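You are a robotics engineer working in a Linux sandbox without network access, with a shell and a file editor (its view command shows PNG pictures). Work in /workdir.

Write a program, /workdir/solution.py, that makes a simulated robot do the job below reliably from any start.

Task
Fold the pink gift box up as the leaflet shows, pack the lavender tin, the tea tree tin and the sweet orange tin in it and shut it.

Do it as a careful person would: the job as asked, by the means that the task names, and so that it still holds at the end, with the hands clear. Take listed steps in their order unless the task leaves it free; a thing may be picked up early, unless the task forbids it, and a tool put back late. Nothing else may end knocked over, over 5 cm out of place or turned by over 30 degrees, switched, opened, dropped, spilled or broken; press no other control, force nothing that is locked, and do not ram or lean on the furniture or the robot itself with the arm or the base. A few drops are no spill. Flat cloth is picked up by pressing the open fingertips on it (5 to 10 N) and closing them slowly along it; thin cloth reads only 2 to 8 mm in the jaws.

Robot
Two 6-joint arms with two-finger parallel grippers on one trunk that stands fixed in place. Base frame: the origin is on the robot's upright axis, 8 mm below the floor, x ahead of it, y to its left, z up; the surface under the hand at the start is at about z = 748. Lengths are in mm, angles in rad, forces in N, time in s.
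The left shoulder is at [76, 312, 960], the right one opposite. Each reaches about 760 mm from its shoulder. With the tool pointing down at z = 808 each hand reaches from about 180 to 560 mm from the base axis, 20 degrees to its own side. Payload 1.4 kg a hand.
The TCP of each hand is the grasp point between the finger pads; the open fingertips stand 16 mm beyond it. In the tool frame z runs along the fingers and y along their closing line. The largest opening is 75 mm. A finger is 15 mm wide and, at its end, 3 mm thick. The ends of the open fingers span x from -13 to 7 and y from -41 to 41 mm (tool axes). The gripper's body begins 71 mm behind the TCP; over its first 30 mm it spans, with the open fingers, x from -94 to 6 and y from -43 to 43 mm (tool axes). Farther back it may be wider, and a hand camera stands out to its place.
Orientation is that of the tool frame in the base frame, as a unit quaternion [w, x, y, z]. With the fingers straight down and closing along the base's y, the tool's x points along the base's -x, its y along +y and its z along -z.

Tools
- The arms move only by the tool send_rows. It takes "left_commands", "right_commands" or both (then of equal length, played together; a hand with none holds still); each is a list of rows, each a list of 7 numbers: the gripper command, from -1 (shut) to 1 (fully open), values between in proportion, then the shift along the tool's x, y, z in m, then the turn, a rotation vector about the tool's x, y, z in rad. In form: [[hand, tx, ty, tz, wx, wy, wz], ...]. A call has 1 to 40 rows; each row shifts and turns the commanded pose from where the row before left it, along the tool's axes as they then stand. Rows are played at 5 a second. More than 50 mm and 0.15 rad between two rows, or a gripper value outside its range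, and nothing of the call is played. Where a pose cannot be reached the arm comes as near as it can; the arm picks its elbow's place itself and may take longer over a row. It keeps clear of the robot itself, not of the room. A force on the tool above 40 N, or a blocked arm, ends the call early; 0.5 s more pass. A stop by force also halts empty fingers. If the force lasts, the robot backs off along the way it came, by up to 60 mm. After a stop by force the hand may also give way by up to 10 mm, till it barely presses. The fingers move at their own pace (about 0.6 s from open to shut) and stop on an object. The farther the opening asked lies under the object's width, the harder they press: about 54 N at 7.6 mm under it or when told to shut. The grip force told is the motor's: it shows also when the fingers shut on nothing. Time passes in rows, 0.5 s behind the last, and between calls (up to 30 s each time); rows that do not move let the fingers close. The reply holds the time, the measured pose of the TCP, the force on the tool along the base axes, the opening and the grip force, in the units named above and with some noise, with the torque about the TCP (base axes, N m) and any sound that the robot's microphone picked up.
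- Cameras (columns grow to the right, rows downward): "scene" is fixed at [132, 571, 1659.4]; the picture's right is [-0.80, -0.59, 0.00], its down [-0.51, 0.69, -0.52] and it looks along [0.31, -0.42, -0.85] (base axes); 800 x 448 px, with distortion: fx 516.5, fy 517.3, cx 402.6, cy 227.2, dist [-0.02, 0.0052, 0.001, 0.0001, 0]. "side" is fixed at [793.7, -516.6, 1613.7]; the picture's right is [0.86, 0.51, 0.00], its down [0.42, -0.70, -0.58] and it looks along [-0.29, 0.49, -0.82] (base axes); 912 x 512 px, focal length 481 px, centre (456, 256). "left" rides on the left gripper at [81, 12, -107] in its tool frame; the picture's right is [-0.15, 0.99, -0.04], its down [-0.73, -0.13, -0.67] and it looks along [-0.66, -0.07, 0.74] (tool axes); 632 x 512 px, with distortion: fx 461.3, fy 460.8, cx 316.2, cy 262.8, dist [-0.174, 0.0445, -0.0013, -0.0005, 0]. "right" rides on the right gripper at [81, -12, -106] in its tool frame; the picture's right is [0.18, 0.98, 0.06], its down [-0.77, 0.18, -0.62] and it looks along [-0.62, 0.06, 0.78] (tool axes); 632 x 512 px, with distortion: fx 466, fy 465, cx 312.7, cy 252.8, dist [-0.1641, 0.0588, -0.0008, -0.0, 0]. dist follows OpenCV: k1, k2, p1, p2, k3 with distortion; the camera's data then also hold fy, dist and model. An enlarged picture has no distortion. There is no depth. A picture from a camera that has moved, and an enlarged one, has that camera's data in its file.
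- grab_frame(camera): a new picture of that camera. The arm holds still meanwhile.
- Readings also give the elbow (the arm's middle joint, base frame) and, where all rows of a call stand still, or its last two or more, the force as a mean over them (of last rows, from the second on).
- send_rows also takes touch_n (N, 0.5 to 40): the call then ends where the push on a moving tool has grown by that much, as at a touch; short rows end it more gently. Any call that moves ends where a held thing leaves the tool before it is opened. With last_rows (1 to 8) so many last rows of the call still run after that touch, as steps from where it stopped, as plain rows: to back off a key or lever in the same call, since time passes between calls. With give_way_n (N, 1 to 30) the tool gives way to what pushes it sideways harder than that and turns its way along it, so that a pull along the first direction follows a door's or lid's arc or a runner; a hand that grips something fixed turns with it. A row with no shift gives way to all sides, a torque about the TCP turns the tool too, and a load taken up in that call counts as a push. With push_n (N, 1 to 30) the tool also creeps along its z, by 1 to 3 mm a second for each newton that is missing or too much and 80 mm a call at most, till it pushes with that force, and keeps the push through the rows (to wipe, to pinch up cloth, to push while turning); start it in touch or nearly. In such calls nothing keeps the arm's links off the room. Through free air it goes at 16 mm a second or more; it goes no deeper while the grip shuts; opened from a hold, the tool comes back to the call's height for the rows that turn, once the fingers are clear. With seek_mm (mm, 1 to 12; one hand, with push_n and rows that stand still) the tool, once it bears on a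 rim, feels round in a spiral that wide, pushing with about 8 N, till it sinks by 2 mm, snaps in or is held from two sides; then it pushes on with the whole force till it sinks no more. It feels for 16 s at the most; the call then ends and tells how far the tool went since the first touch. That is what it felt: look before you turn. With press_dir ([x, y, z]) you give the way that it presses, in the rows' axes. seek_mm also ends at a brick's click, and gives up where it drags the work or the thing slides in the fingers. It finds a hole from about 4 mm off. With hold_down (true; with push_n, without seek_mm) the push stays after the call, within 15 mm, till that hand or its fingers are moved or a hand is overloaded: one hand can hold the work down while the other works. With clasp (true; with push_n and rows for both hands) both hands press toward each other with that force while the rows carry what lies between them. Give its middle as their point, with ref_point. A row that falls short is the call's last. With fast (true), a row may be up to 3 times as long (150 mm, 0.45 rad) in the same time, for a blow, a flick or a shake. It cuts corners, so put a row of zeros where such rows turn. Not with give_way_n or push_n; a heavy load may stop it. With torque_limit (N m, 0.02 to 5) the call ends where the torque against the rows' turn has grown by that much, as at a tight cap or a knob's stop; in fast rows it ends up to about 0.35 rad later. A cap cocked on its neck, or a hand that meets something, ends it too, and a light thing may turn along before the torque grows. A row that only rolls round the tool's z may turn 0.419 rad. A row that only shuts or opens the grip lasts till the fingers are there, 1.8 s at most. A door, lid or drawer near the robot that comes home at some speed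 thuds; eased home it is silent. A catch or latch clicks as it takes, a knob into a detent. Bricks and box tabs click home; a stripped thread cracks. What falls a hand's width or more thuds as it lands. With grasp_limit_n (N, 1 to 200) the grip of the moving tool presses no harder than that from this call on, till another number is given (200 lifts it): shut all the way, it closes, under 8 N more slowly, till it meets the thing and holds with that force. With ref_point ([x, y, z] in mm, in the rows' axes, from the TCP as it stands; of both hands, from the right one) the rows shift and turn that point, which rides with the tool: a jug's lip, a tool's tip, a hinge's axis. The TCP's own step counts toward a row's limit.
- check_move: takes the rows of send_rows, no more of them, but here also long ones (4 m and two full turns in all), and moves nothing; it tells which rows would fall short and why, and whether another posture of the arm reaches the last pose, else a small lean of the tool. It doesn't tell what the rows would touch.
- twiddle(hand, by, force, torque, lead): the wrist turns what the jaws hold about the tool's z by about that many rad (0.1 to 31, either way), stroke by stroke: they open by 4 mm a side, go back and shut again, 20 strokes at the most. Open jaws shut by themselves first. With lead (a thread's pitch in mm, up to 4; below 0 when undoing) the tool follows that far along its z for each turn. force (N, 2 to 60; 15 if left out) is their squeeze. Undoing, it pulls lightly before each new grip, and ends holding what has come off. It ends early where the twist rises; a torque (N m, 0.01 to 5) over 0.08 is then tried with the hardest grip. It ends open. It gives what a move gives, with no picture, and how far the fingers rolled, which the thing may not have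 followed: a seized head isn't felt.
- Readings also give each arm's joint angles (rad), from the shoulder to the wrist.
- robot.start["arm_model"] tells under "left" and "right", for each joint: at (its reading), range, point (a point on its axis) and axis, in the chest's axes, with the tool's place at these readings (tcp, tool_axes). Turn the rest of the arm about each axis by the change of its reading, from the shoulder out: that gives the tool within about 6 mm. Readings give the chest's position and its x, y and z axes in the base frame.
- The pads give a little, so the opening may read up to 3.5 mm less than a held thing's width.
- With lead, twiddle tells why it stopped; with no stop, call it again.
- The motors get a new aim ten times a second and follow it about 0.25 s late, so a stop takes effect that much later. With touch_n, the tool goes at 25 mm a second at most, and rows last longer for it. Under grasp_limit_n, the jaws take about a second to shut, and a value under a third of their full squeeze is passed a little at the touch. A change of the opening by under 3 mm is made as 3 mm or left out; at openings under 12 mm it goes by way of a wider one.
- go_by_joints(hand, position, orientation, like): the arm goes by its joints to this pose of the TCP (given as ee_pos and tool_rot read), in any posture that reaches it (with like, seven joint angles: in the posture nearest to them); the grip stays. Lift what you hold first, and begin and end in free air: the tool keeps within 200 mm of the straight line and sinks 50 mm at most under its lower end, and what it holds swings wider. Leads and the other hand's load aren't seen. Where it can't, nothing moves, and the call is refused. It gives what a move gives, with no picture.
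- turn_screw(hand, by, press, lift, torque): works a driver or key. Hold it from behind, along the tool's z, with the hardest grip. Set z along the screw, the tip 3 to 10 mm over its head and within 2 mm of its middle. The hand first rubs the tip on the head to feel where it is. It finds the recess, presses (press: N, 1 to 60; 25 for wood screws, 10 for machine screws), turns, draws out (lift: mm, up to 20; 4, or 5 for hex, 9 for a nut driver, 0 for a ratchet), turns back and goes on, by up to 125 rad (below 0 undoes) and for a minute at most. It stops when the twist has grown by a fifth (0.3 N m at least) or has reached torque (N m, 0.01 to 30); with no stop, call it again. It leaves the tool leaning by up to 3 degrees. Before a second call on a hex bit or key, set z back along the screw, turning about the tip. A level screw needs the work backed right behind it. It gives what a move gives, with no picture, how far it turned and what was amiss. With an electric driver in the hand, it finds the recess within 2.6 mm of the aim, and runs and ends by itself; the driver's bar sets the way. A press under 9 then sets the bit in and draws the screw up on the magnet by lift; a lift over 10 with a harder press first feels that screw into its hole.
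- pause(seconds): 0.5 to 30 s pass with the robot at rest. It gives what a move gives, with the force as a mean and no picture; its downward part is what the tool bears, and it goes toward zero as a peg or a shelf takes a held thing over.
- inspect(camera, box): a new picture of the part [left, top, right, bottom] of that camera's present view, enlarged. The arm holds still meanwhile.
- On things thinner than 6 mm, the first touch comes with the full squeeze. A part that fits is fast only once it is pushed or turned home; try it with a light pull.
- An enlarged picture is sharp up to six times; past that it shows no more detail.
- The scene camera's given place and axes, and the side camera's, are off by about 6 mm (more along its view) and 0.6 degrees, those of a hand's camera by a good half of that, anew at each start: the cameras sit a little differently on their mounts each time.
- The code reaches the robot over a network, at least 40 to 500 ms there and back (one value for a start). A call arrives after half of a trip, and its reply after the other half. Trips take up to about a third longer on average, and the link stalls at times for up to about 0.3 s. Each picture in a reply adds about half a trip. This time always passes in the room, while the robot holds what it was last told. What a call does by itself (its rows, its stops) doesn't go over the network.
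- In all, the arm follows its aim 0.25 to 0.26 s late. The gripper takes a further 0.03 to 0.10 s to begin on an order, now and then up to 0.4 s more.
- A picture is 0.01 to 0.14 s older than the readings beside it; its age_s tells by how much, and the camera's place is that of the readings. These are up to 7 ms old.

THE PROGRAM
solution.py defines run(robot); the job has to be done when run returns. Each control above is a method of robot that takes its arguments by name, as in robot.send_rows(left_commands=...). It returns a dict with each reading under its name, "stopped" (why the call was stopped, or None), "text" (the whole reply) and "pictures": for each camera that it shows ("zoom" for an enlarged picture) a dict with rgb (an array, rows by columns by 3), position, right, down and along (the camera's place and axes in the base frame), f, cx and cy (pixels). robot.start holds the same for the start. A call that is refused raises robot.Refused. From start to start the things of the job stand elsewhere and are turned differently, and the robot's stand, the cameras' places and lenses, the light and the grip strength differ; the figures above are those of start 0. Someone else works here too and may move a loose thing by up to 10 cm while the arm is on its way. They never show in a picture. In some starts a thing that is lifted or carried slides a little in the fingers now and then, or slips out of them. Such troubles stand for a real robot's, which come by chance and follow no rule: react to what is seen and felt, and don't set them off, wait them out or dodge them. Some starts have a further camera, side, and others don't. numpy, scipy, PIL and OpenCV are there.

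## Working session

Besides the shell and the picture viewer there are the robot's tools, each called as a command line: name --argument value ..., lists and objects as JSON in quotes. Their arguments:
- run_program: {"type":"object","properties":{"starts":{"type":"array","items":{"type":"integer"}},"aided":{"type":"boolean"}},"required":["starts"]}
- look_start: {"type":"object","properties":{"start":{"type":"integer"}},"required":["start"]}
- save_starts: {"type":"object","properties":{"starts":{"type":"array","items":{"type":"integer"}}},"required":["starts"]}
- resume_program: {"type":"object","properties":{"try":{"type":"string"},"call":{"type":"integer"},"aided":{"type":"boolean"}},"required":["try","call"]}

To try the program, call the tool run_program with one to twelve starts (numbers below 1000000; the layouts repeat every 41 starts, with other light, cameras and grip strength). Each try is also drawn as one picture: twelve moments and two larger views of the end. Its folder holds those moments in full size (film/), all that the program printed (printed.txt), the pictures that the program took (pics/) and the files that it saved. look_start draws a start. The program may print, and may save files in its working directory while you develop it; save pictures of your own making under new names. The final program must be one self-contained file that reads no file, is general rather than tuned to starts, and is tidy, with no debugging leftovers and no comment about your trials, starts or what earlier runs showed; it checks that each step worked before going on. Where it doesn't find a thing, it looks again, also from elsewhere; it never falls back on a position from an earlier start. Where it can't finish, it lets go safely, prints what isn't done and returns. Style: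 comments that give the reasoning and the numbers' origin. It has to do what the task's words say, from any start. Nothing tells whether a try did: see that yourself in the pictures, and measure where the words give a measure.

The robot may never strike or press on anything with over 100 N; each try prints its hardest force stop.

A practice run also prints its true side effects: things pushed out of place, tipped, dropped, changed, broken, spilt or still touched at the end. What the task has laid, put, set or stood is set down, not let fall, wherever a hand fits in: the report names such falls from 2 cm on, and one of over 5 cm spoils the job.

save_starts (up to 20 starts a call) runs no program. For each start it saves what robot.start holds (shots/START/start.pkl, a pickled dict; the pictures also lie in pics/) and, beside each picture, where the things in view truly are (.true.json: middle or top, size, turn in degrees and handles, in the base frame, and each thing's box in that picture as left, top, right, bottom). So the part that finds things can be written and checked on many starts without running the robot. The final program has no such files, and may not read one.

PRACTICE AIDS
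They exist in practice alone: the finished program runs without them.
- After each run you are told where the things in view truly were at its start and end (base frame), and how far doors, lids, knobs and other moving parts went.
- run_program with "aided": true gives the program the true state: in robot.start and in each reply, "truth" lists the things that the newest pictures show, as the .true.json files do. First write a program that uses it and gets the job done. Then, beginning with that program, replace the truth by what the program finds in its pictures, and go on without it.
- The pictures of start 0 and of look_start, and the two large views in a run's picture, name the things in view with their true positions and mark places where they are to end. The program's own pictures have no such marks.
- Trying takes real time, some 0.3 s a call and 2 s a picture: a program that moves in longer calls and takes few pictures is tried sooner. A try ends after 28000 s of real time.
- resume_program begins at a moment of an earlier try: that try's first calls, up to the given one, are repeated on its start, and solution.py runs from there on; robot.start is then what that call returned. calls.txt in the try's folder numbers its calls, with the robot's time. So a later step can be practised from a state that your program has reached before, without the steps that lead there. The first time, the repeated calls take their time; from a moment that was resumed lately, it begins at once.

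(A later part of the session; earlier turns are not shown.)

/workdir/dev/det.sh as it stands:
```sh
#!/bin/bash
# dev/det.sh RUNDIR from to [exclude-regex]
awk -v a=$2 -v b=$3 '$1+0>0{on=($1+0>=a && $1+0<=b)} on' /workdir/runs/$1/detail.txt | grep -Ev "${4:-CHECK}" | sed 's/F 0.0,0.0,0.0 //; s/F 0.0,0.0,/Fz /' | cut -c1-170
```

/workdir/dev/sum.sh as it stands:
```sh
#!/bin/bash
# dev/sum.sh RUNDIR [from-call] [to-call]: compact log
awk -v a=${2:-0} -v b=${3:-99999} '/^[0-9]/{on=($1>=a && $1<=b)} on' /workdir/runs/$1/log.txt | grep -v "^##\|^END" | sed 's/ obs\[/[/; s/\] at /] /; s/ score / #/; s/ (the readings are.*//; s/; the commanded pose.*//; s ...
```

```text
truly, parts that move: pink gift box right back ear turns from 90 (shut) to 0 (open) degrees: 0 at the start, -72.4 to 0.7 on the way, -37 at the end; pink gift box right side turns from 90 (shut) to 0 (open) degrees: 0 at the start, 0 to 159 on the way, 79.7 at the end; pink gift box right lid wing turns from 90 (shut) to 0 (open) degrees: 0 at the start, 0 to 0.1 on the way, 0.1 at the end; pink gift box back wall turns from 90 (shut) to 0 (open) degrees: -0 at the start, -0.8 to 0.1 on the way, -0.6 at the end; pink gift box lid turns from 90 (shut) to 0 (open) degrees: -0 at the start, -0.1 to -0 on the way, -0.1 at the end; pink gift box right front ear turns from 90 (shut) to 0 (open) degrees: -0 at the start, -72.4 to 0.7 on the way, -32.1 at the end; pink gift box front wall turns from 90 (shut) to 0 (open) degrees: -0 at the start, -0 to 0.5 on the way, 0.4 at the end; pink gift box lid flap turns from 90 (shut) to 0 (open) degrees: 0 at the start, 0 to 0 on the way, 0 at the end

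start 17: the program ran to its end; ended at 1446 s after 742 calls; force stops 0; side effects: none; picture: runs/095_start17/film.png
truly, at the start (base frame, mm): pink gift box middle [326.0, -320.0, 746.0], turned 171.0 degrees; lavender tin middle [373.0, 65.0, 758.0], turned 163.0 degrees; pink gift box inside top [325.0, -321.0, 748.0], turned 171.0 degrees; tea tree tin middle [367.0, 0.0, 758.0], turned -166.0 degrees; sweet orange tin middle [325.0, -93.0, 758.0], turned 43.0 degrees; tin tray middle [357.0, 8.0, 750.0], turned -14.0 degrees; pink gift box back wall middle [312.0, -404.0, 746.0], turned to -0.0 degrees (shut 90.0, open 0.0); pink gift box right side middle [207.0, -300.0, 746.0], turned to 0.0 degrees (shut 90.0, open 0.0); pink gift box right back ear middle [193.0, -384.0, 746.0], turned to 0.0 degrees (shut 90.0, open 0.0); pink gift box front wall middle [340.0, -235.0, 746.0], turned to -0.0 degrees (shut 90.0, open 0.0); pink gift box right front ear middle [221.0, -214.0, 746.0], turned to -0.0 degrees (shut 90.0, open 0.0); pink gift box wall top middle [344.0, -208.0, 746.0], turned to -0.0 degrees (shut 90.0, open 0.0); pink gift box lid middle [299.0, -484.0, 746.0], turned to -0.0 degrees (shut 90.0, open 0.0); pink gift box left side middle [445.0, -339.0, 746.0], turned to 0.0 degrees (shut 90.0, open 0.0); pink gift box inner wall middle [348.0, -182.0, 746.0], turned to -0.0 degrees (shut 90.0, open 0.0); pink gift box right lid wing middle [190.0, -469.0, 746.0], turned to 0.0 degrees (shut 90.0, open 0.0)
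truly, at the end (base frame, mm): pink gift box middle [379.0, -327.0, 747.0], turned 147.0 degrees; lavender tin middle [373.0, 65.0, 758.0], turned 163.0 degrees; pink gift box inside top [378.0, -328.0, 748.0], turned 147.0 degrees; tea tree tin middle [367.0, 0.0, 758.0], turned -166.0 degrees; sweet orange tin middle [325.0, -93.0, 758.0], turned 43.0 degrees; pink gift box right back ear middle [286.0, -336.0, 773.0], turned to 88.2 degrees (shut 90.0, open 0.0); pink gift box left back ear middle [406.0, -415.0, 772.0], turned to 88.3 degrees (shut 90.0, open 0.0); pink gift box right side middle [296.0, -272.0, 771.0], turned to 83.6 degrees (shut 90.0, open 0.0); pink gift box right front ear middle [353.0, -238.0, 774.0], turned to 87.2 degrees (shut 90.0, open 0.0); pink gift box back wall middle [332.0, -398.0, 747.0], turned to -0.1 degrees (shut 90.0, open 0.0); pink gift box left side middle [461.0, -381.0, 771.0], turned to 86.2 degrees (shut 90.0, open 0.0); pink gift box left front ear middle [469.0, -315.0, 772.0], turned to 86.7 degrees (shut 90.0, open 0.0); pink gift box lid middle [287.0, -466.0, 747.0], turned to 0.0 degrees (shut 90.0, open 0.0); pink gift box front wall middle [426.0, -255.0, 747.0], turned to -0.0 degrees (shut 90.0, open 0.0); pink gift box right lid wing middle [194.0, -408.0, 747.0], turned to 0.1 degrees (shut 90.0, open 0.0); pink gift box wall top middle [441.0, -232.0, 747.0], turned to 2.0 degrees (shut 90.0, open 0.0)
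truly, parts that move: pink gift box back wall turns from 90 (shut) to 0 (open) degrees: -0 at the start, -0.3 to 0.9 on the way, -0.1 at the end; pink gift box right side turns from 90 (shut) to 0 (open) degrees: 0 at the start, 0 to 160.7 on the way, 83.6 at the end; pink gift box right back ear turns from 90 (shut) to 0 (open) degrees: 0 at the start, -77.9 to 140.3 on the way, 88.2 at the end; pink gift box front wall turns from 90 (shut) to 0 (open) degrees: -0 at the start, -5 to 0.3 on the way, -0 at the end; pink gift box right front ear turns from 90 (shut) to 0 (open) degrees: -0 at the start, -78 to 135.4 on the way, 87.2 at the end; pink gift box wall top turns from 90 (shut) to 0 (open) degrees: -0 at the start, -0.1 to 11.3 on the way, 2 at the end; pink gift box lid turns from 90 (shut) to 0 (open) degrees: -0 at the start, -0.1 to 0.4 on the way, 0 at the end; pink gift box left side turns from 90 (shut) to 0 (open) degrees: 0 at the start, 0 to 159 on the way, 86.2 at the end
trouble: the hands have no room for that
trouble: the hands have no room for that
trouble: the hands have no room for that
trouble: the hands have no room for that
trouble: the hands have no room for that
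trouble: the hands have no room for that
trouble: the hands have no room for that

start 59: the program ran to its end; ended at 1835 s after 1311 calls; force stops 0; side effects: none; picture: runs/095_start59/film.png
truly, at the start (base frame, mm): pink gift box middle [495.0, -85.0, 739.0], turned -155.0 degrees; lavender tin middle [440.0, 213.0, 751.0], turned -11.0 degrees; pink gift box inside top [496.0, -86.0, 741.0], turned -155.0 degrees; tea tree tin middle [414.0, 401.0, 751.0], turned -140.0 degrees; sweet orange tin middle [423.0, 280.0, 751.0], turned -51.0 degrees; tin tray middle [435.0, 301.0, 743.0], turned -164.0 degrees; pink gift box right front ear middle [349.0, -56.0, 739.0], turned to -0.0 degrees (shut 90.0, open 0.0); pink gift box right side middle [385.0, -135.0, 739.0], turned to 0.0 degrees (shut 90.0, open 0.0); pink gift box inner wall middle [436.0, 42.0, 739.0], turned to -0.0 degrees (shut 90.0, open 0.0); pink gift box wall top middle [448.0, 18.0, 739.0], turned to -0.0 degrees (shut 90.0, open 0.0); box leaflet middle [684.0, 363.0, 870.0], turned -94.0 degrees; pink gift box front wall middle [459.0, -7.0, 739.0], turned to -0.0 degrees (shut 90.0, open 0.0); pink gift box right back ear middle [421.0, -213.0, 739.0], turned to 0.0 degrees (shut 90.0, open 0.0); pink gift box left front ear middle [568.0, 45.0, 739.0], turned to -0.0 degrees (shut 90.0, open 0.0); pink gift box back wall middle [531.0, -163.0, 739.0], turned to -0.0 degrees (shut 90.0, open 0.0); pink gift box right lid wing middle [466.0, -284.0, 739.0], turned to 0.0 degrees (shut 90.0, open 0.0)
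truly, at the end (base frame, mm): pink gift box middle [387.0, -62.0, 739.0], turned -179.0 degrees; lavender tin middle [444.0, -66.0, 749.0], turned 93.0 degrees; pink gift box inside top [387.0, -64.0, 741.0], turned -179.0 degrees; tea tree tin middle [331.0, -68.0, 749.0], turned -122.0 degrees; sweet orange tin middle [388.0, -66.0, 749.0], turned -52.0 degrees; tin tray middle [435.0, 301.0, 743.0], turned -164.0 degrees; pink gift box right back ear middle [319.0, -122.0, 763.0], turned to 89.4 degrees (shut 90.0, open 0.0); pink gift box back wall middle [389.0, -125.0, 763.0], turned to 87.2 degrees (shut 90.0, open 0.0); pink gift box left back ear middle [458.0, -119.0, 763.0], turned to 89.4 degrees (shut 90.0, open 0.0); pink gift box lid middle [387.0, -70.0, 788.0], turned to 91.4 degrees (shut 90.0, open 0.0); pink gift box right lid wing middle [295.0, -68.0, 771.0], turned to 88.9 degrees (shut 90.0, open 0.0); pink gift box right side middle [291.0, -64.0, 763.0], turned to 89.4 degrees (shut 90.0, open 0.0); box leaflet middle [684.0, 363.0, 870.0], turned -94.0 degrees; pink gift box left lid wing middle [479.0, -64.0, 771.0], turned to 89.8 degrees (shut 90.0, open 0.0); pink gift box left side middle [484.0, -60.0, 763.0], turned to 89.4 degrees (shut 90.0, open 0.0); pink gift box wall top middle [386.0, -4.0, 787.0], turned to 88.1 degrees (shut 90.0, open 0.0)
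truly, parts that move: pink gift box right front ear turns from 90 (shut) to 0 (open) degrees: -0 at the start, -32.6 to 138.4 on the way, 89.6 at the end; pink gift box right side turns from 90 (shut) to 0 (open) degrees: 0 at the start, 0 to 149.8 on the way, 89.4 at the end; pink gift box inner wall turns from 90 (shut) to 0 (open) degrees: -0 at the start, -0 to 110.9 on the way, 91 at the end; pink gift box wall top turns from 90 (shut) to 0 (open) degrees: -0 at the start, -0 to 89.3 on the way, 88.1 at the end; pink gift box front wall turns from 90 (shut) to 0 (open) degrees: -0 at the start, -3 to 90.7 on the way, 89.4 at the end; pink gift box right back ear turns from 90 (shut) to 0 (open) degrees: 0 at the start, -33.1 to 138.6 on the way, 89.4 at the end; pink gift box left front ear turns from 90 (shut) to 0 (open) degrees: -0 at the start, -20.4 to 157.1 on the way, 89.6 at the end; pink gift box back wall turns from 90 (shut) to 0 (open) degrees: -0 at the start, -0.3 to 90.6 on the way, 87.2 at the end

start 6: the program ran to its end; ended at 1902 s after 1071 calls; force stops 0; side effects: none; picture: runs/095_start6/film.png
truly, at the start (base frame, mm): pink gift box middle [455.0, -95.0, 746.0], turned 168.0 degrees; lavender tin middle [520.0, 312.0, 758.0], turned 10.0 degrees; pink gift box inside top [454.0, -97.0, 747.0], turned 168.0 degrees; tea tree tin middle [375.0, 191.0, 758.0], turned -99.0 degrees; sweet orange tin middle [433.0, 260.0, 758.0], turned -102.0 degrees; pink gift box right side middle [337.0, -70.0, 746.0], turned to 0.0 degrees (shut 90.0, open 0.0); pink gift box right front ear middle [356.0, 16.0, 746.0], turned to -0.0 degrees (shut 90.0, open 0.0); pink gift box right back ear middle [319.0, -153.0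, 746.0], turned to 0.0 degrees (shut 90.0, open 0.0); tin tray middle [451.0, 269.0, 750.0], turned 129.0 degrees; pink gift box right lid wing middle [312.0, -237.0, 746.0], turned to 0.0 degrees (shut 90.0, open 0.0); pink gift box front wall middle [473.0, -12.0, 746.0], turned to -0.0 degrees (shut 90.0, open 0.0); pink gift box back wall middle [436.0, -179.0, 746.0], turned to -0.0 degrees (shut 90.0, open 0.0); pink gift box wall top middle [479.0, 15.0, 746.0], turned to -0.0 degrees (shut 90.0, open 0.0); pink gift box inner wall middle [484.0, 41.0, 746.0], turned to -0.0 degrees (shut 90.0, open 0.0); pink gift box lid middle [419.0, -258.0, 746.0], turned to -0.0 degrees (shut 90.0, open 0.0); pink gift box left side middle [573.0, -121.0, 746.0], turned to 0.0 degrees (shut 90.0, open 0.0)
truly, at the end (base frame, mm): pink gift box middle [385.0, -73.0, 746.0], turned 178.0 degrees; lavender tin middle [444.0, -81.0, 756.0], turned 24.0 degrees; pink gift box inside top [385.0, -75.0, 747.0], turned 178.0 degrees; tea tree tin middle [328.0, -75.0, 756.0], turned 15.0 degrees; sweet orange tin middle [383.0, -78.0, 756.0], turned 108.0 degrees; pink gift box wall top middle [387.0, -15.0, 794.0], turned to 86.9 degrees (shut 90.0, open 0.0); pink gift box inner wall middle [387.0, -19.0, 770.0], turned to 92.2 degrees (shut 90.0, open 0.0); pink gift box front wall middle [388.0, -12.0, 770.0], turned to 89.4 degrees (shut 90.0, open 0.0); pink gift box left front ear middle [455.0, -17.0, 770.0], turned to 89.6 degrees (shut 90.0, open 0.0); pink gift box left side middle [482.0, -77.0, 770.0], turned to 90.0 degrees (shut 90.0, open 0.0); pink gift box left back ear middle [453.0, -135.0, 770.0], turned to 88.2 degrees (shut 90.0, open 0.0); pink gift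 box right front ear middle [320.0, -13.0, 770.0], turned to 89.6 degrees (shut 90.0, open 0.0); pink gift box back wall middle [382.0, -153.0, 762.0], turned to 41.6 degrees (shut 90.0, open 0.0); pink gift box right back ear middle [314.0, -129.0, 770.0], turned to 89.2 degrees (shut 90.0, open 0.0); pink gift box left lid wing middle [473.0, -207.0, 830.0], turned to 90.0 degrees (shut 90.0, open 0.0); pink gift box lid middle [380.0, -213.0, 815.0], turned to 0.4 degrees (shut 90.0, open 0.0)
truly, parts that move: pink gift box right side turns from 90 (shut) to 0 (open) degrees: 0 at the start, 0 to 162.2 on the way, 90 at the end; pink gift box right front ear turns from 90 (shut) to 0 (open) degrees: -0 at the start, -76.9 to 157.7 on the way, 89.6 at the end; pink gift box right back ear turns from 90 (shut) to 0 (open) degrees: 0 at the start, -77.3 to 157.1 on the way, 89.2 at the end; pink gift box right lid wing turns from 90 (shut) to 0 (open) degrees: 0 at the start, 0 to 156.2 on the way, 91 at the end; pink gift box front wall turns from 90 (shut) to 0 (open) degrees: -0 at the start, -2.7 to 90.6 on the way, 89.4 at the end; pink gift box back wall turns from 90 (shut) to 0 (open) degrees: -0 at the start, -4 to 90.5 on the way, 41.6 at the end; pink gift box wall top turns from 90 (shut) to 0 (open) degrees: -0 at the start, -0.1 to 89.2 on the way, 86.9 at the end; pink gift box inner wall turns from 90 (shut) to 0 (open) degrees: -0 at the start, -0 to 110.1 on the way, 92.2 at the end

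start 7: the program ran to its end; ended at 1160 s after 866 calls; force stops 0; side effects: none; picture: runs/095_start7/film.png
truly, at the start (base frame, mm): pink gift box middle [390.0, -213.0, 739.0], turned 180.0 degrees; lavender tin middle [417.0, 137.0, 751.0], turned 120.0 degrees; pink gift box inside top [390.0, -215.0, 740.0], turned 180.0 degrees; tea tree tin middle [481.0, 30.0, 751.0], turned -178.0 degrees; sweet orange tin middle [365.0, 187.0, 751.0], turned -170.0 degrees; tin tray middle [421.0, 112.0, 743.0], turned -135.0 degrees; pink gift box right front ear middle [270.0, -125.0, 739.0], turned to -0.0 degrees (shut 90.0, open 0.0); pink gift box right side middle [270.0, -212.0, 739.0], turned to 0.0 degrees (shut 90.0, open 0.0); pink gift box front wall middle [391.0, -127.0, 739.0], turned to -0.0 degrees (shut 90.0, open 0.0); pink gift box inner wall middle [391.0, -73.0, 739.0], turned to -0.0 degrees (shut 90.0, open 0.0); pink gift box wall top middle [391.0, -100.0, 739.0], turned to -0.0 degrees (shut 90.0, open 0.0); pink gift box right back ear middle [269.0, -297.0, 739.0], turned to 0.0 degrees (shut 90.0, open 0.0); pink gift box back wall middle [390.0, -299.0, 739.0], turned to -0.0 degrees (shut 90.0, open 0.0); pink gift box left front ear middle [511.0, -127.0, 739.0], turned to -0.0 degrees (shut 90.0, open 0.0); pink gift box left side middle [511.0, -214.0, 739.0], turned to 0.0 degrees (shut 90.0, open 0.0); pink gift box right lid wing middle [279.0, -381.0, 739.0], turned to 0.0 degrees (shut 90.0, open 0.0)
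truly, at the end (base frame, mm): pink gift box middle [387.0, -131.0, 739.0], turned 178.0 degrees; lavender tin middle [417.0, 137.0, 751.0], turned 120.0 degrees; pink gift box inside top [387.0, -133.0, 740.0], turned 178.0 degrees; tea tree tin middle [481.0, 30.0, 751.0], turned -178.0 degrees; sweet orange tin middle [365.0, 187.0, 751.0], turned -170.0 degrees; pink gift box right back ear middle [315.0, -188.0, 763.0], turned to 87.2 degrees (shut 90.0, open 0.0); pink gift box inner wall middle [390.0, -61.0, 792.0], turned to 72.6 degrees (shut 90.0, open 0.0); pink gift box left back ear middle [455.0, -195.0, 764.0], turned to 82.9 degrees (shut 90.0, open 0.0); pink gift box right side middle [290.0, -127.0, 763.0], turned to 89.2 degrees (shut 90.0, open 0.0); pink gift box back wall middle [384.0, -217.0, 739.0], turned to -0.0 degrees (shut 90.0, open 0.0); pink gift box left side middle [484.0, -134.0, 763.0], turned to 88.1 degrees (shut 90.0, open 0.0); pink gift box wall top middle [390.0, -39.0, 780.0], turned to 34.4 degrees (shut 90.0, open 0.0); pink gift box right front ear middle [322.0, -69.0, 763.0], turned to 87.4 degrees (shut 90.0, open 0.0); pink gift box lid middle [381.0, -297.0, 739.0], turned to 0.0 degrees (shut 90.0, open 0.0); pink gift box left front ear middle [457.0, -73.0, 764.0], turned to 85.9 degrees (shut 90.0, open 0.0); pink gift box front wall middle [390.0, -54.0, 758.0], turned to 51.9 degrees (shut 90.0, open 0.0)
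truly, parts that move: pink gift box right front ear turns from 90 (shut) to 0 (open) degrees: -0 at the start, -74 to 136.3 on the way, 87.4 at the end; pink gift box right side turns from 90 (shut) to 0 (open) degrees: 0 at the start, 0 to 159.5 on the way, 89.2 at the end; pink gift box front wall turns from 90 (shut) to 0 (open) degrees: -0 at the start, -4.3 to 91.2 on the way, 51.9 at the end; pink gift box inner wall turns from 90 (shut) to 0 (open) degrees: -0 at the start, -0 to 122.4 on the way, 72.6 at the end; pink gift box wall top turns from 90 (shut) to 0 (open) degrees: -0 at the start, -0 to 61.2 on the way, 34.4 at the end; pink gift box right back ear turns from 90 (shut) to 0 (open) degrees: 0 at the start, -74 to 146.7 on the way, 87.2 at the end; pink gift box back wall turns from 90 (shut) to 0 (open) degrees: -0 at the start, -0.3 to 0.4 on the way, -0 at the end; pink gift box left front ear turns from 90 (shut) to 0 (open) degrees: -0 at the start, -53.8 to 146.2 on the way, 85.9 at the end

start 8: the program ran to its end; ended at 1738 s after 1172 calls; force stops 0; side effects: none; picture: runs/095_start8/film.png
truly, at the start (base frame, mm): pink gift box middle [405.0, -35.0, 744.0], turned 163.0 degrees; lavender tin middle [367.0, 343.0, 756.0], turned 120.0 degrees; pink gift box inside top [405.0, -37.0, 745.0], turned 163.0 degrees; tea tree tin middle [438.0, 311.0, 756.0], turned 38.0 degrees; sweet orange tin middle [294.0, 413.0, 756.0], turned -165.0 degrees; pink gift box right side middle [290.0, 0.0, 744.0], turned to 0.0 degrees (shut 90.0, open 0.0); pink gift box right front ear middle [316.0, 84.0, 744.0], turned to -0.0 degrees (shut 90.0, open 0.0); pink gift box right back ear middle [265.0, -81.0,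 744.0], turned to 0.0 degrees (shut 90.0, open 0.0); tin tray middle [385.0, 348.0, 748.0], turned -132.0 degrees; pink gift box front wall middle [431.0, 47.0, 744.0], turned to -0.0 degrees (shut 90.0, open 0.0); pink gift box wall top middle [439.0, 73.0, 744.0], turned to -0.0 degrees (shut 90.0, open 0.0); pink gift box back wall middle [380.0, -117.0, 744.0], turned to -0.0 degrees (shut 90.0, open 0.0); pink gift box inner wall middle [447.0, 98.0, 744.0], turned to -0.0 degrees (shut 90.0, open 0.0); pink gift box right lid wing middle [251.0, -164.0, 744.0], turned to 0.0 degrees (shut 90.0, open 0.0); pink gift box lid middle [356.0, -194.0, 744.0], turned to -0.0 degrees (shut 90.0, open 0.0); pink gift box left side middle [520.0, -71.0, 744.0], turned to 0.0 degrees (shut 90.0, open 0.0)
truly, at the end (base frame, mm): pink gift box middle [374.0, -100.0, 744.0], turned 178.0 degrees; lavender tin middle [431.0, -109.0, 754.0], turned 89.0 degrees; pink gift box inside top [374.0, -101.0, 745.0], turned 178.0 degrees; tea tree tin middle [318.0, -102.0, 754.0], turned 144.0 degrees; sweet orange tin middle [368.0, -105.0, 754.0], turned 123.0 degrees; tin tray middle [385.0, 348.0, 748.0], turned -132.0 degrees; pink gift box right back ear middle [303.0, -156.0, 768.0], turned to 89.4 degrees (shut 90.0, open 0.0); pink gift box back wall middle [372.0, -162.0, 768.0], turned to 87.4 degrees (shut 90.0, open 0.0); pink gift box left back ear middle [442.0, -160.0, 768.0], turned to 89.4 degrees (shut 90.0, open 0.0); pink gift box lid middle [374.0, -107.0, 792.0], turned to 92.9 degrees (shut 90.0, open 0.0); pink gift box right lid wing middle [282.0, -101.0, 774.0], turned to 89.7 degrees (shut 90.0, open 0.0); pink gift box right side middle [278.0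, -96.0, 768.0], turned to 90.0 degrees (shut 90.0, open 0.0); pink gift box left lid wing middle [466.0, -107.0, 774.0], turned to 89.4 degrees (shut 90.0, open 0.0); pink gift box left side middle [471.0, -103.0, 768.0], turned to 89.6 degrees (shut 90.0, open 0.0); pink gift box wall top middle [376.0, -41.0, 792.0], turned to 87.3 degrees (shut 90.0, open 0.0); pink gift box lid flap middle [376.0, -49.0, 772.0], turned to 86.7 degrees (shut 90.0, open 0.0)
truly, parts that move: pink gift box right side turns from 90 (shut) to 0 (open) degrees: 0 at the start, 0 to 161.6 on the way, 90 at the end; pink gift box right front ear turns from 90 (shut) to 0 (open) degrees: -0 at the start, -78.4 to 147 on the way, 89.6 at the end; pink gift box right back ear turns from 90 (shut) to 0 (open) degrees: 0 at the start, -78.6 to 157.1 on the way, 89.4 at the end; pink gift box front wall turns from 90 (shut) to 0 (open) degrees: -0 at the start, -1.7 to 90.6 on the way, 89.4 at the end; pink gift box wall top turns from 90 (shut) to 0 (open) degrees: -0 at the start, -0.1 to 89.2 on the way, 87.3 at the end; pink gift box back wall turns from 90 (shut) to 0 (open) degrees: -0 at the start, -1.9 to 90.5 on the way, 87.4 at the end; pink gift box inner wall turns from 90 (shut) to 0 (open) degrees: -0 at the start, -0 to 109.8 on the way, 91.8 at the end; pink gift box right lid wing turns from 90 (shut) to 0 (open) degrees: 0 at the start, 0 to 155.3 on the way, 89.7 at the end

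start 10: the program ran to its end; ended at 2071 s after 1286 calls; force stops 0; side effects: none; picture: runs/095_start10/film.png
truly, at the start (base frame, mm): pink gift box middle [368.0, -157.0, 736.0], turned 180.0 degrees; lavender tin middle [528.0, 209.0, 748.0], turned 75.0 degrees; pink gift box inside top [368.0, -159.0, 737.0], turned 180.0 degrees; tea tree tin middle [413.0, 94.0, 748.0], turned -90.0 degrees; sweet orange tin middle [462.0, 143.0, 748.0], turned 144.0 degrees; pink gift box right side middle [247.0, -157.0, 736.0], turned to 0.0 degrees (shut 90.0, open 0.0); pink gift box right front ear middle [247.0, -69.0, 736.0], turned to -0.0 degrees (shut 90.0, open 0.0); pink gift box right back ear middle [247.0, -242.0, 736.0], turned to 0.0 degrees (shut 90.0, open 0.0); pink gift box front wall middle [368.0, -71.0, 736.0], turned to -0.0 degrees (shut 90.0, open 0.0); pink gift box back wall middle [367.0, -243.0, 736.0], turned to -0.0 degrees (shut 90.0, open 0.0); pink gift box wall top middle [368.0, -44.0, 736.0], turned to -0.0 degrees (shut 90.0, open 0.0); pink gift box inner wall middle [368.0, -17.0, 736.0], turned to -0.0 degrees (shut 90.0, open 0.0); pink gift box right lid wing middle [258.0, -326.0, 736.0], turned to 0.0 degrees (shut 90.0, open 0.0); pink gift box lid middle [367.0, -323.0, 736.0], turned to -0.0 degrees (shut 90.0, open 0.0); pink gift box left side middle [488.0, -157.0, 736.0], turned to 0.0 degrees (shut 90.0, open 0.0); pink gift box left front ear middle [488.0, -70.0, 736.0], turned to -0.0 degrees (shut 90.0, open 0.0)
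truly, at the end (base frame, mm): pink gift box middle [351.0, -74.0, 736.0], turned 177.0 degrees; lavender tin middle [403.0, -82.0, 746.0], turned -113.0 degrees; pink gift box inside top [351.0, -76.0, 737.0], turned 177.0 degrees; tea tree tin middle [297.0, -74.0, 746.0], turned 2.0 degrees; sweet orange tin middle [352.0, -76.0, 746.0], turned -81.0 degrees; pink gift box back wall middle [348.0, -136.0, 760.0], turned to 87.4 degrees (shut 90.0, open 0.0); pink gift box right back ear middle [279.0, -129.0, 760.0], turned to 89.4 degrees (shut 90.0, open 0.0); pink gift box left back ear middle [461.0, -158.0, 760.0], turned to -41.5 degrees (shut 90.0, open 0.0); pink gift box lid middle [351.0, -81.0, 782.0], turned to 94.3 degrees (shut 90.0, open 0.0); tin tray middle [473.0, 160.0, 740.0], turned -51.0 degrees; pink gift box right lid wing middle [259.0, -74.0, 765.0], turned to 89.1 degrees (shut 90.0, open 0.0); pink gift box right side middle [255.0, -69.0, 760.0], turned to 90.1 degrees (shut 90.0, open 0.0); pink gift box left lid wing middle [443.0, -83.0, 765.0], turned to 89.9 degrees (shut 90.0, open 0.0); pink gift box left side middle [447.0, -79.0, 760.0], turned to 89.7 degrees (shut 90.0, open 0.0); purple washcloth middle [660.0, -364.0, 762.0], its own corners [[671.0, -359.0, 745.0], [759.0, -349.0, 753.0], [768.0, -329.0, 761.0], [565.0, -282.0, 762.0]], 25% lying open; small wicker basket middle [656.0, -354.0, 769.0], turned -102.0 degrees
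truly, parts that move: pink gift box right side turns from 90 (shut) to 0 (open) degrees: 0 at the start, 0 to 157.7 on the way, 90.1 at the end; pink gift box right front ear turns from 90 (shut) to 0 (open) degrees: -0 at the start, -60.4 to 136.6 on the way, 89.6 at the end; pink gift box right back ear turns from 90 (shut) to 0 (open) degrees: 0 at the start, -60.8 to 136.2 on the way, 89.4 at the end; pink gift box front wall turns from 90 (shut) to 0 (open) degrees: -0 at the start, -1.9 to 90.8 on the way, 89.4 at the end; pink gift box back wall turns from 90 (shut) to 0 (open) degrees: -0 at the start, -2.4 to 90.6 on the way, 87.4 at the end; pink gift box wall top turns from 90 (shut) to 0 (open) degrees: -0 at the start, -0.1 to 88.3 on the way, 85.4 at the end; pink gift box inner wall turns from 90 (shut) to 0 (open) degrees: -0 at the start, -0 to 110.6 on the way, 93.7 at the end; pink gift box right lid wing turns from 90 (shut) to 0 (open) degrees: 0 at the start, 0 to 154 on the way, 89.1 at the end
trouble: the lavender tin is not where it was
trouble: the left hand cannot reach along its way
trouble: the left hand cannot reach along its way
trouble: the left hand cannot reach along its way
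trouble: stopped in row 6 (left hand): the held thing left the tool; the commanded pose is now the measured one

start 11: the program ran to its end; ended at 2219 s after 1305 calls; force stops 0; side effects: none; picture: runs/095_start11/film.png
truly, at the start (base frame, mm): pink gift box middle [414.0, -34.0, 733.0], turned -159.0 degrees; lavender tin middle [468.0, 307.0, 745.0], turned 25.0 degrees; pink gift box inside top [415.0, -36.0, 734.0], turned -159.0 degrees; tea tree tin middle [520.0, 363.0, 745.0], turned 12.0 degrees; sweet orange tin middle [376.0, 289.0, 745.0], turned 144.0 degrees; pink gift box right front ear middle [270.0, 4.0, 733.0], turned to -0.0 degrees (shut 90.0, open 0.0); pink gift box right side middle [301.0, -78.0, 733.0], turned to -0.0 degrees (shut 90.0, open 0.0); pink gift box front wall middle [383.0, 46.0, 733.0], turned to -0.0 degrees (shut 90.0, open 0.0); pink gift box wall top middle [373.0, 71.0, 733.0], turned to -0.0 degrees (shut 90.0, open 0.0); pink gift box inner wall middle [363.0, 97.0, 733.0], turned to -0.0 degrees (shut 90.0, open 0.0); pink gift box right back ear middle [332.0, -157.0, 733.0], turned to 0.0 degrees (shut 90.0, open 0.0); pink gift box back wall middle [445.0, -114.0, 733.0], turned to -0.0 degrees (shut 90.0, open 0.0); pink gift box right lid wing middle [373.0, -231.0, 733.0], turned to 0.0 degrees (shut 90.0, open 0.0); pink gift box left front ear middle [495.0, 91.0, 733.0], turned to -0.0 degrees (shut 90.0, open 0.0); pink gift box left side middle [527.0, 10.0, 733.0], turned to 0.0 degrees (shut 90.0, open 0.0); pink gift box lid middle [474.0, -189.0, 733.0], turned to -0.0 degrees (shut 90.0, open 0.0)
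truly, at the end (base frame, mm): pink gift box middle [391.0, -106.0, 733.0], turned 178.0 degrees; lavender tin middle [447.0, -113.0, 743.0], turned 16.0 degrees; pink gift box inside top [391.0, -108.0, 734.0], turned 178.0 degrees; tea tree tin middle [334.0, -109.0, 743.0], turned 21.0 degrees; sweet orange tin middle [389.0, -110.0, 743.0], turned 79.0 degrees; tin tray middle [452.0, 327.0, 737.0], turned 131.0 degrees; pink gift box right back ear middle [319.0, -162.0, 757.0], turned to 89.4 degrees (shut 90.0, open 0.0); pink gift box back wall middle [389.0, -169.0, 757.0], turned to 87.5 degrees (shut 90.0, open 0.0); pink gift box left back ear middle [458.0, -167.0, 757.0], turned to 89.4 degrees (shut 90.0, open 0.0); pink gift box lid middle [391.0, -113.0, 779.0], turned to 94.3 degrees (shut 90.0, open 0.0); pink gift box right lid wing middle [298.0, -108.0, 761.0], turned to 87.8 degrees (shut 90.0, open 0.0); pink gift box right side middle [294.0, -103.0, 757.0], turned to 89.8 degrees (shut 90.0, open 0.0); pink gift box left lid wing middle [482.0, -114.0, 761.0], turned to 91.9 degrees (shut 90.0, open 0.0); pink gift box left side middle [487.0, -110.0, 757.0], turned to 90.2 degrees (shut 90.0, open 0.0); pink gift box wall top middle [393.0, -48.0, 781.0], turned to 87.4 degrees (shut 90.0, open 0.0); pink gift box lid flap middle [393.0, -56.0, 758.0], turned to 85.4 degrees (shut 90.0, open 0.0)
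truly, parts that move: pink gift box right front ear turns from 90 (shut) to 0 (open) degrees: -0 at the start, -34.8 to 137.9 on the way, 89.6 at the end; pink gift box right side turns from 90 (shut) to 0 (open) degrees: -0 at the start, -0 to 150.3 on the way, 89.8 at the end; pink gift box front wall turns from 90 (shut) to 0 (open) degrees: -0 at the start, -5.9 to 90.8 on the way, 89.4 at the end; pink gift box wall top turns from 90 (shut) to 0 (open) degrees: -0 at the start, -0.1 to 94.1 on the way, 87.4 at the end; pink gift box inner wall turns from 90 (shut) to 0 (open) degrees: -0 at the start, -0 to 109.9 on the way, 91.8 at the end; pink gift box right back ear turns from 90 (shut) to 0 (open) degrees: 0 at the start, -35.2 to 137.5 on the way, 89.4 at the end; pink gift box back wall turns from 90 (shut) to 0 (open) degrees: -0 at the start, -1.5 to 90.6 on the way, 87.5 at the end; pink gift box right lid wing turns from 90 (shut) to 0 (open) degrees: 0 at the start, 0 to 150.2 on the way, 87.8 at the end

start 15: the program ran to its end; ended at 1663 s after 1096 calls; force stops 0; side effects: none; picture: runs/095_start15/film.png
truly, at the start (base frame, mm): pink gift box middle [422.0, -240.0, 737.0], turned 169.0 degrees; lavender tin middle [606.0, 89.0, 749.0], turned 96.0 degrees; pink gift box inside top [421.0, -241.0, 738.0], turned 169.0 degrees; tea tree tin middle [522.0, 118.0, 749.0], turned 19.0 degrees; sweet orange tin middle [448.0, 97.0, 749.0], turned 0.0 degrees; pink gift box right front ear middle [320.0, -131.0, 737.0], turned to -0.0 degrees (shut 90.0, open 0.0); pink gift box right side middle [303.0, -217.0, 737.0], turned to -0.0 degrees (shut 90.0, open 0.0); pink gift box right back ear middle [287.0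, -301.0, 737.0], turned to 0.0 degrees (shut 90.0, open 0.0); pink gift box front wall middle [438.0, -155.0, 737.0], turned to -0.0 degrees (shut 90.0, open 0.0); pink gift box wall top middle [443.0, -128.0, 737.0], turned to -0.0 degrees (shut 90.0, open 0.0); pink gift box inner wall middle [448.0, -102.0, 737.0], turned to -0.0 degrees (shut 90.0, open 0.0); pink gift box back wall middle [406.0, -324.0, 737.0], turned to -0.0 degrees (shut 90.0, open 0.0); pink gift box right lid wing middle [282.0, -385.0, 737.0], turned to 0.0 degrees (shut 90.0, open 0.0); pink gift box lid middle [390.0, -403.0, 737.0], turned to -0.0 degrees (shut 90.0, open 0.0); pink gift box left front ear middle [556.0, -176.0, 737.0], turned to -0.0 degrees (shut 90.0, open 0.0); pink gift box left side middle [540.0, -262.0, 737.0], turned to 0.0 degrees (shut 90.0, open 0.0)
truly, at the end (base frame, mm): pink gift box middle [413.0, -90.0, 737.0], turned 174.0 degrees; lavender tin middle [470.0, -98.0, 747.0], turned 168.0 degrees; pink gift box inside top [413.0, -91.0, 738.0], turned 174.0 degrees; tea tree tin middle [355.0, -87.0, 747.0], turned -42.0 degrees; pink gift box right back ear middle [337.0, -140.0, 761.0], turned to 89.4 degrees (shut 90.0, open 0.0); pink gift box back wall middle [406.0, -152.0, 761.0], turned to 87.4 degrees (shut 90.0, open 0.0); pink gift box left back ear middle [476.0, -155.0, 761.0], turned to 89.4 degrees (shut 90.0, open 0.0); pink gift box lid middle [412.0, -97.0, 784.0], turned to 93.1 degrees (shut 90.0, open 0.0); pink gift box right lid wing middle [321.0, -84.0, 767.0], turned to 90.1 degrees (shut 90.0, open 0.0); pink gift box right side middle [317.0, -79.0, 761.0], turned to 90.0 degrees (shut 90.0, open 0.0); pink gift box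 left lid wing middle [503.0, -104.0, 767.0], turned to 90.8 degrees (shut 90.0, open 0.0); pink gift box left side middle [509.0, -100.0, 761.0], turned to 89.8 degrees (shut 90.0, open 0.0); pink gift box wall top middle [419.0, -31.0, 785.0], turned to 87.4 degrees (shut 90.0, open 0.0); pink gift box lid flap middle [418.0, -40.0, 764.0], turned to 86.6 degrees (shut 90.0, open 0.0); pink gift box right front ear middle [352.0, -24.0, 761.0], turned to 89.6 degrees (shut 90.0, open 0.0); pink gift box inner wall middle [418.0, -35.0, 761.0], turned to 91.8 degrees (shut 90.0, open 0.0)
truly, parts that move: pink gift box right front ear turns from 90 (shut) to 0 (open) degrees: -0 at the start, -70.3 to 136 on the way, 89.6 at the end; pink gift box right side turns from 90 (shut) to 0 (open) degrees: -0 at the start, -0 to 160.3 on the way, 90 at the end; pink gift box right back ear turns from 90 (shut) to 0 (open) degrees: 0 at the start, -70.6 to 146.9 on the way, 89.4 at the end; pink gift box front wall turns from 90 (shut) to 0 (open) degrees: -0 at the start, -2.8 to 91.3 on the way, 89.4 at the end; pink gift box wall top turns from 90 (shut) to 0 (open) degrees: -0 at the start, -0.1 to 90.9 on the way, 87.4 at the end; pink gift box inner wall turns from 90 (shut) to 0 (open) degrees: -0 at the start, -0 to 110.5 on the way, 91.8 at the end; pink gift box back wall turns from 90 (shut) to 0 (open) degrees: -0 at the start, -0.4 to 90.5 on the way, 87.4 at the end; pink gift box right lid wing turns from 90 (shut) to 0 (open) degrees: 0 at the start, 0 to 154.8 on the way, 90.1 at the end
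trouble: stopped in row 6 (left hand): the held thing left the tool; the commanded pose is now the measured one

start 16: the program ran to its end; ended at 1777 s after 1056 calls; force stops 1, the hardest at 40 N; side effects: none; picture: runs/095_start16/film.png
truly, at the start (base frame, mm): pink gift box middle [432.0, -145.0, 736.0], turned -171.0 degrees; lavender tin middle [400.0, 144.0, 748.0], turned -79.0 degrees; pink gift box inside top [433.0, -147.0, 738.0], turned -171.0 degrees; tea tree tin middle [545.0, 233.0, 748.0], turned -89.0 degrees; sweet orange tin middle [457.0, 197.0, 748.0], turned -135.0 degrees; pink gift box right front ear middle [300.0, -77.0, 736.0], turned to -0.0 degrees (shut 90.0, open 0.0); pink gift box right side middle [313.0, -164.0, 736.0], turned to 0.0 degrees (shut 90.0, open 0.0); pink gift box front wall middle [419.0, -60.0, 736.0], turned to -0.0 degrees (shut 90.0, open 0.0); pink gift box wall top middle [415.0, -33.0, 736.0], turned to -0.0 degrees (shut 90.0, open 0.0); tin tray middle [485.0, 201.0, 740.0], turned -50.0 degrees; pink gift box right back ear middle [327.0, -248.0, 736.0], turned to 0.0 degrees (shut 90.0, open 0.0); pink gift box inner wall middle [411.0, -7.0, 736.0], turned to -0.0 degrees (shut 90.0, open 0.0); pink gift box back wall middle [446.0, -230.0, 736.0], turned to -0.0 degrees (shut 90.0, open 0.0); pink gift box right lid wing middle [350.0, -329.0, 736.0], turned to 0.0 degrees (shut 90.0, open 0.0); pink gift box left front ear middle [538.0, -40.0, 736.0], turned to -0.0 degrees (shut 90.0, open 0.0); pink gift box left side middle [552.0, -126.0, 736.0], turned to 0.0 degrees (shut 90.0, open 0.0)
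truly, at the end (base frame, mm): pink gift box middle [392.0, -98.0, 736.0], turned 178.0 degrees; lavender tin middle [455.0, -102.0, 746.0], turned -108.0 degrees; pink gift box inside top [392.0, -100.0, 738.0], turned 178.0 degrees; tea tree tin middle [336.0, -100.0, 746.0], turned 162.0 degrees; sweet orange tin middle [397.0, -100.0, 746.0], turned -170.0 degrees; pink gift box right back ear middle [321.0, -154.0, 760.0], turned to 89.4 degrees (shut 90.0, open 0.0); pink gift box back wall middle [390.0, -161.0, 760.0], turned to 87.3 degrees (shut 90.0, open 0.0); tin tray middle [485.0, 201.0, 740.0], turned -50.0 degrees; pink gift box left back ear middle [459.0, -159.0, 760.0], turned to 89.4 degrees (shut 90.0, open 0.0); pink gift box lid middle [392.0, -105.0, 784.0], turned to 92.4 degrees (shut 90.0, open 0.0); pink gift box right lid wing middle [300.0, -99.0, 767.0], turned to 89.1 degrees (shut 90.0, open 0.0); pink gift box right side middle [296.0, -94.0, 760.0], turned to 90.1 degrees (shut 90.0, open 0.0); pink gift box left lid wing middle [484.0, -106.0, 767.0], turned to 89.2 degrees (shut 90.0, open 0.0); pink gift box left side middle [489.0, -101.0, 760.0], turned to 90.0 degrees (shut 90.0, open 0.0); pink gift box wall top middle [394.0, -39.0, 784.0], turned to 90.1 degrees (shut 90.0, open 0.0); pink gift box lid flap middle [394.0, -48.0, 765.0], turned to 87.1 degrees (shut 90.0, open 0.0)
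truly, parts that move: pink gift box right front ear turns from 90 (shut) to 0 (open) degrees: -0 at the start, -66 to 136.2 on the way, 89.6 at the end; pink gift box right side turns from 90 (shut) to 0 (open) degrees: 0 at the start, 0 to 157 on the way, 90.1 at the end; pink gift box front wall turns from 90 (shut) to 0 (open) degrees: -0 at the start, -4.6 to 90.6 on the way, 89.4 at the end; pink gift box wall top turns from 90 (shut) to 0 (open) degrees: -0 at the start, -0.1 to 91.4 on the way, 90.1 at the end; pink gift box right back ear turns from 90 (shut) to 0 (open) degrees: 0 at the start, -66 to 156.7 on the way, 89.4 at the end; pink gift box inner wall turns from 90 (shut) to 0 (open) degrees: -0 at the start, -0 to 110.5 on the way, 89.1 at the end; pink gift box back wall turns from 90 (shut) to 0 (open) degrees: -0 at the start, -0.3 to 90.6 on the way, 87.3 at the end; pink gift box right lid wing turns from 90 (shut) to 0 (open) degrees: 0 at the start, 0 to 158.2 on the way, 89.1 at the end
trouble: stopped (right hand): the force on the tool passed its limit at 40 N (the readings are from after the stop); the commanded pose is now the measured one
```

```bash
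cd /workdir; for s in 41 53; do echo == $s; dev/sum.sh 095_start$s | sed 's/RAISE_PANEL/RP/; s/ [fb]e[+-]=[^ ]*//g' | cut -c1-260; done; echo == 6; dev/sum.sh 095_start6 930 | cut -c1-260
```

```text
== 41

69 RP s- 163 #22  !! 80 row 3 (right hand): the force on the tool passed its limit at 40 N TROUBLE row 3 (right hand): the force on the tool passed its limit at 40 N [10] 411,-134,223 s-=-4/-0
101 RP s- 163 #16 [4] 394,-148,224 s-=-1
126 RP s- 163 #22 [4] 379,-161,224
153 RP s- 163 #22 [4] 366,-174,223
178 RP s- 163 #20 [4] 354,-186,223
203 RP s- 163 #19 [4] 337,-200,223 s-=2
228 RP s- 163 #16 [4] 326,-217,224 s-=19
253 RP s- 163 #15 [10] 310,-238,225 s-=32^62
284 RP s- 163 #11 [4] 305,-243,226 s-=81^139
311 CARRY 385,-135,178 #24 [4] 381,-139,178
334 RP s- 173 #22 [4] 366,-140,179 s-=87/89^146 EXC Failed('the side- does not stay up') ['fold_sides:2423', 'fold_up:2418']
== 53

71 RP s+ 163 #17 [4] 477,-238,139 s+=27^59
96 RP s+ 163 #15 [4] 476,-237,139 s+=81^124
121 CARRY 385,-165,178 #24 [4] 386,-169,177
142 RP s+ 173 #14 [4] 390,-168,177 s+=92^145
169 RP s- 163 #21 [10] 381,-168,178 s-=22
202 RP s- 163 #20 [4] 378,-168,178 s-=79^111
229 RP s- 173 #17 [4] 374,-167,178 s-=92^144
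254 FOLD_EAR fe+ #18 [14] 372,-165,178 s+=79
315 FOLD_EAR fe+ #16 [14] 373,-165,178
368 FOLD_EAR fe+ #17 [14] 373,-166,178
421 FOLD_EAR fe+ #15 [14] 373,-167,178 EXC Failed('4 tries did not do it') ['fold_ears:2428', 'achieve:2400']
== 6

960 CARRY 385,-75,178 #25 [6] 383,-75,178
981 PACK_TIN tea tree tin True #14 [6] 383,-75,178
1023 PACK_TIN sweet orange tin True #15 [8] 383,-75,178 flap=71/74 EXC Failed('the right hand has met something') ['pack_tins:2456', 'locate_tin:2122', 'nearby:2119', 'look_at:1378', 'swing_to:1188', 'travel:1045']
```

```bash
cd /workdir && dev/det.sh 095_start41 69 160 "CHECK|evidence|obs|TROUBLE" | cut -c1-140; echo; dev/sum.sh 095_start53 229 | cut -c1-150;  dev/det.sh 095_start53 254 315 "CHECK|obs" | cut -c1-150; tail -12 runs/095_start6/detail.txt | grep -v "^ \|Trace" | cut -c1-150; dev/det.sh 095_start6 1055 1075 "CHECK|File|raise|^  " | head
```

```text
69 RAISE_PANEL s- 163 score 22
72 glance r 3.0,-0.7,-1.1
74 sink r -112,0.5,13 err -0.4,0.7,0.7 |1| 
76 land r -113,0.6,3.6 err -0.9,0.7,3.4 Fz -2.5 |7| 
78 land r -113,0.4,3.5 err -1.1,0.6,3.3 Fz -5.0 |11| 
   !! 80 stopped in row 3 (right hand): the force on the tool passed its limit at 40 N (the readings are from after the stop); the commanded
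80 pry r -113,1.3,1.4 err 0.3,1.2,0.0 |3| box=[416, -132, 750],223,t0
82 lift_off r -113,1.6,0.5 err -0.4,0.3,-0.9 |3| 
84 lift_off r -113,1.6,0.5 err -0.4,0.3,-0.9 |5| 
86 rise r -99,-2.9,109 err -1.7,-0.4,-4.8 |8| box=[414, -134, 750],223,t0
88 lift_off l -275,-457,232 err 1.8,-0.1,-0.4 |2| 
101 RAISE_PANEL s- 163 score 16
104 glance r 1.7,-1.4,0.4
106 sink r -113,17,12 err -0.8,-3.0,-0.4 |2| 
108 land r -113,17,-1.4 err -1.3,-2.5,-1.5 Fz -2.5 |6| 
110 land r -114,17,-1.5 err -1.7,-2.6,-1.6 Fz -5.0 |7| 
112 pry r -114,16,-3.3 err 0.1,-1.7,-2.0 Fz -24 |27| 
114 pry r -110,15,-3.0 err 0.9,-1.7,-1.7 F 6.5,-0.0,-24 |23| open 66.8 8.3 box=[413, -136, 750],224,t0
116 pry r -73,12,4.1 err 27,-5.4,-16 F 6.5,-0.0,-22 |19| open 10.7 0.1 box=[399, -146, 750],224,t0
117 223s == dwell box=[399, -146, 750],224,t0
119 pry r -99,13,4.2 err 6.9,1.6,-2.0 |5| 
126 RAISE_PANEL s- 163 score 22
131 glance r 2.9,-0.4,-0.2
133 sink r -112,-0.7,15 err 0.1,-0.5,2.6 |1| 
135 land r -111,-1.7,-1.2 err 0.7,-1.6,-1.4 Fz -2.5 |7| 
137 land r -111,-1.2,-1.4 err 0.7,-1.0,-1.5 Fz -5.0 |8| 
139 pry r -112,-1.8,-2.1 err -1.0,-0.6,-0.8 Fz -24 |23| 
141 pry r -108,-3.4,-2.7 err 0.4,-2.1,-1.6 F 6.5,0.0,-24 |23| open 70.5 15.3 box=[398, -147, 750],224,t0
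143 pry r -66,-4.2,2.8 err 31,-3.0,-17 F 6.5,0.0,-22 |22| open 11.8 0.0 box=[383, -162, 750],224,t0
144 268s == dwell box=[383, -161, 750],224,t0
146 pry r -93,-3.8,4.9 err 5.0,0.5,0.3 |5| 
153 RAISE_PANEL s- 163 score 22
156 glance r -0.4,0.2,0.1
158 sink r -111,0.8,12 err 1.5,0.9,0.1 |2| 
160 land r -110,0.2,-1.7 err 1.9,0.3,-1.8 Fz -2.5 |5| 


229 RAISE_PANEL s- 173 #17 [4] 374,-167,178 s-=92^144 fe-=-36 be-=-36
254 FOLD_EAR fe+ #18 [14] 372,-165,178 s+=79 fe+=-3/-32
315 FOLD_EAR fe+ #16 [14] 373,-165,178
368 FOLD_EAR fe+ #17 [14] 373,-166,178
421 FOLD_EAR fe+ #15 [14] 373,-167,178 EXC Failed('4 tries did not do it') ['fold_ears:2428', 'achieve:2400']
254 FOLD_EAR fe+ score 18
261 glance l -1.4,1.3,1.4
263 sink l -70,-139,18 err 1.7,-0.5,-0.2 |3| 
265 land l -71,-139,4.7 err 0.6,0.2,-1.1 Fz -2.5 |5| 
267 land l -71,-139,4.7 err 0.4,0.2,-1.2 Fz -5.0 |7| 
269 hold l -71,-138,5.4 err -0.3,0.4,0.6 Fz -12 |16| 
272 glance r -0.5,-0.3,0.1
274 sink r 103,-106,31 err 2.0,-1.5,0.1 |1| open 33.2 0.0 box=[366, -168, 752],178,t1 back=-1 s+=79 fe+=-31
276 shut r 103,-104,30 err 1.9,0.1,-0.7 |2| open 23.3 0.0 fe+=-32
278 shut r 103,-104,30 err 1.6,0.3,-0.7 |2| open 8.4 0.1 
280 shut r 103,-104,30 err 1.9,0.1,-0.7 |1| open 1.1 0.1 
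282 shut r 103,-104,30 err 1.9,0.1,-0.7 |1| open 1.1 0.1 
284 shut r 103,-104,30 err 1.9,0.1,-0.7 |1| open 1.1 0.1 
286 shut r 103,-104,30 err 1.9,0.1,-0.7 |1| open 1.1 0.2 
290 follow r 51,-53,32 err -0.9,3.0,-1.1 |3| open 1.1 0.0 
292 fold_ear r 51,-54,32 err -0.7,1.8,-1.1 |1| open 22.1 0.0 
298 let_go l -72,-138,5.2 err 0.2,0.3,0.4 |7| 
evidence [64]
evidence [70]
315 FOLD_EAR fe+ score 16
<run_path>.Failed: the right hand has met something

END 1071 at 383,-75,178 e(-2,-2,-4,0) front=88 top=90/87 inner=90/92 back=42 flap=71/74 s+=90 s-=90 fe+=90 fe-=90 be+=90 be-=89 w+=90 w-=88/90
```

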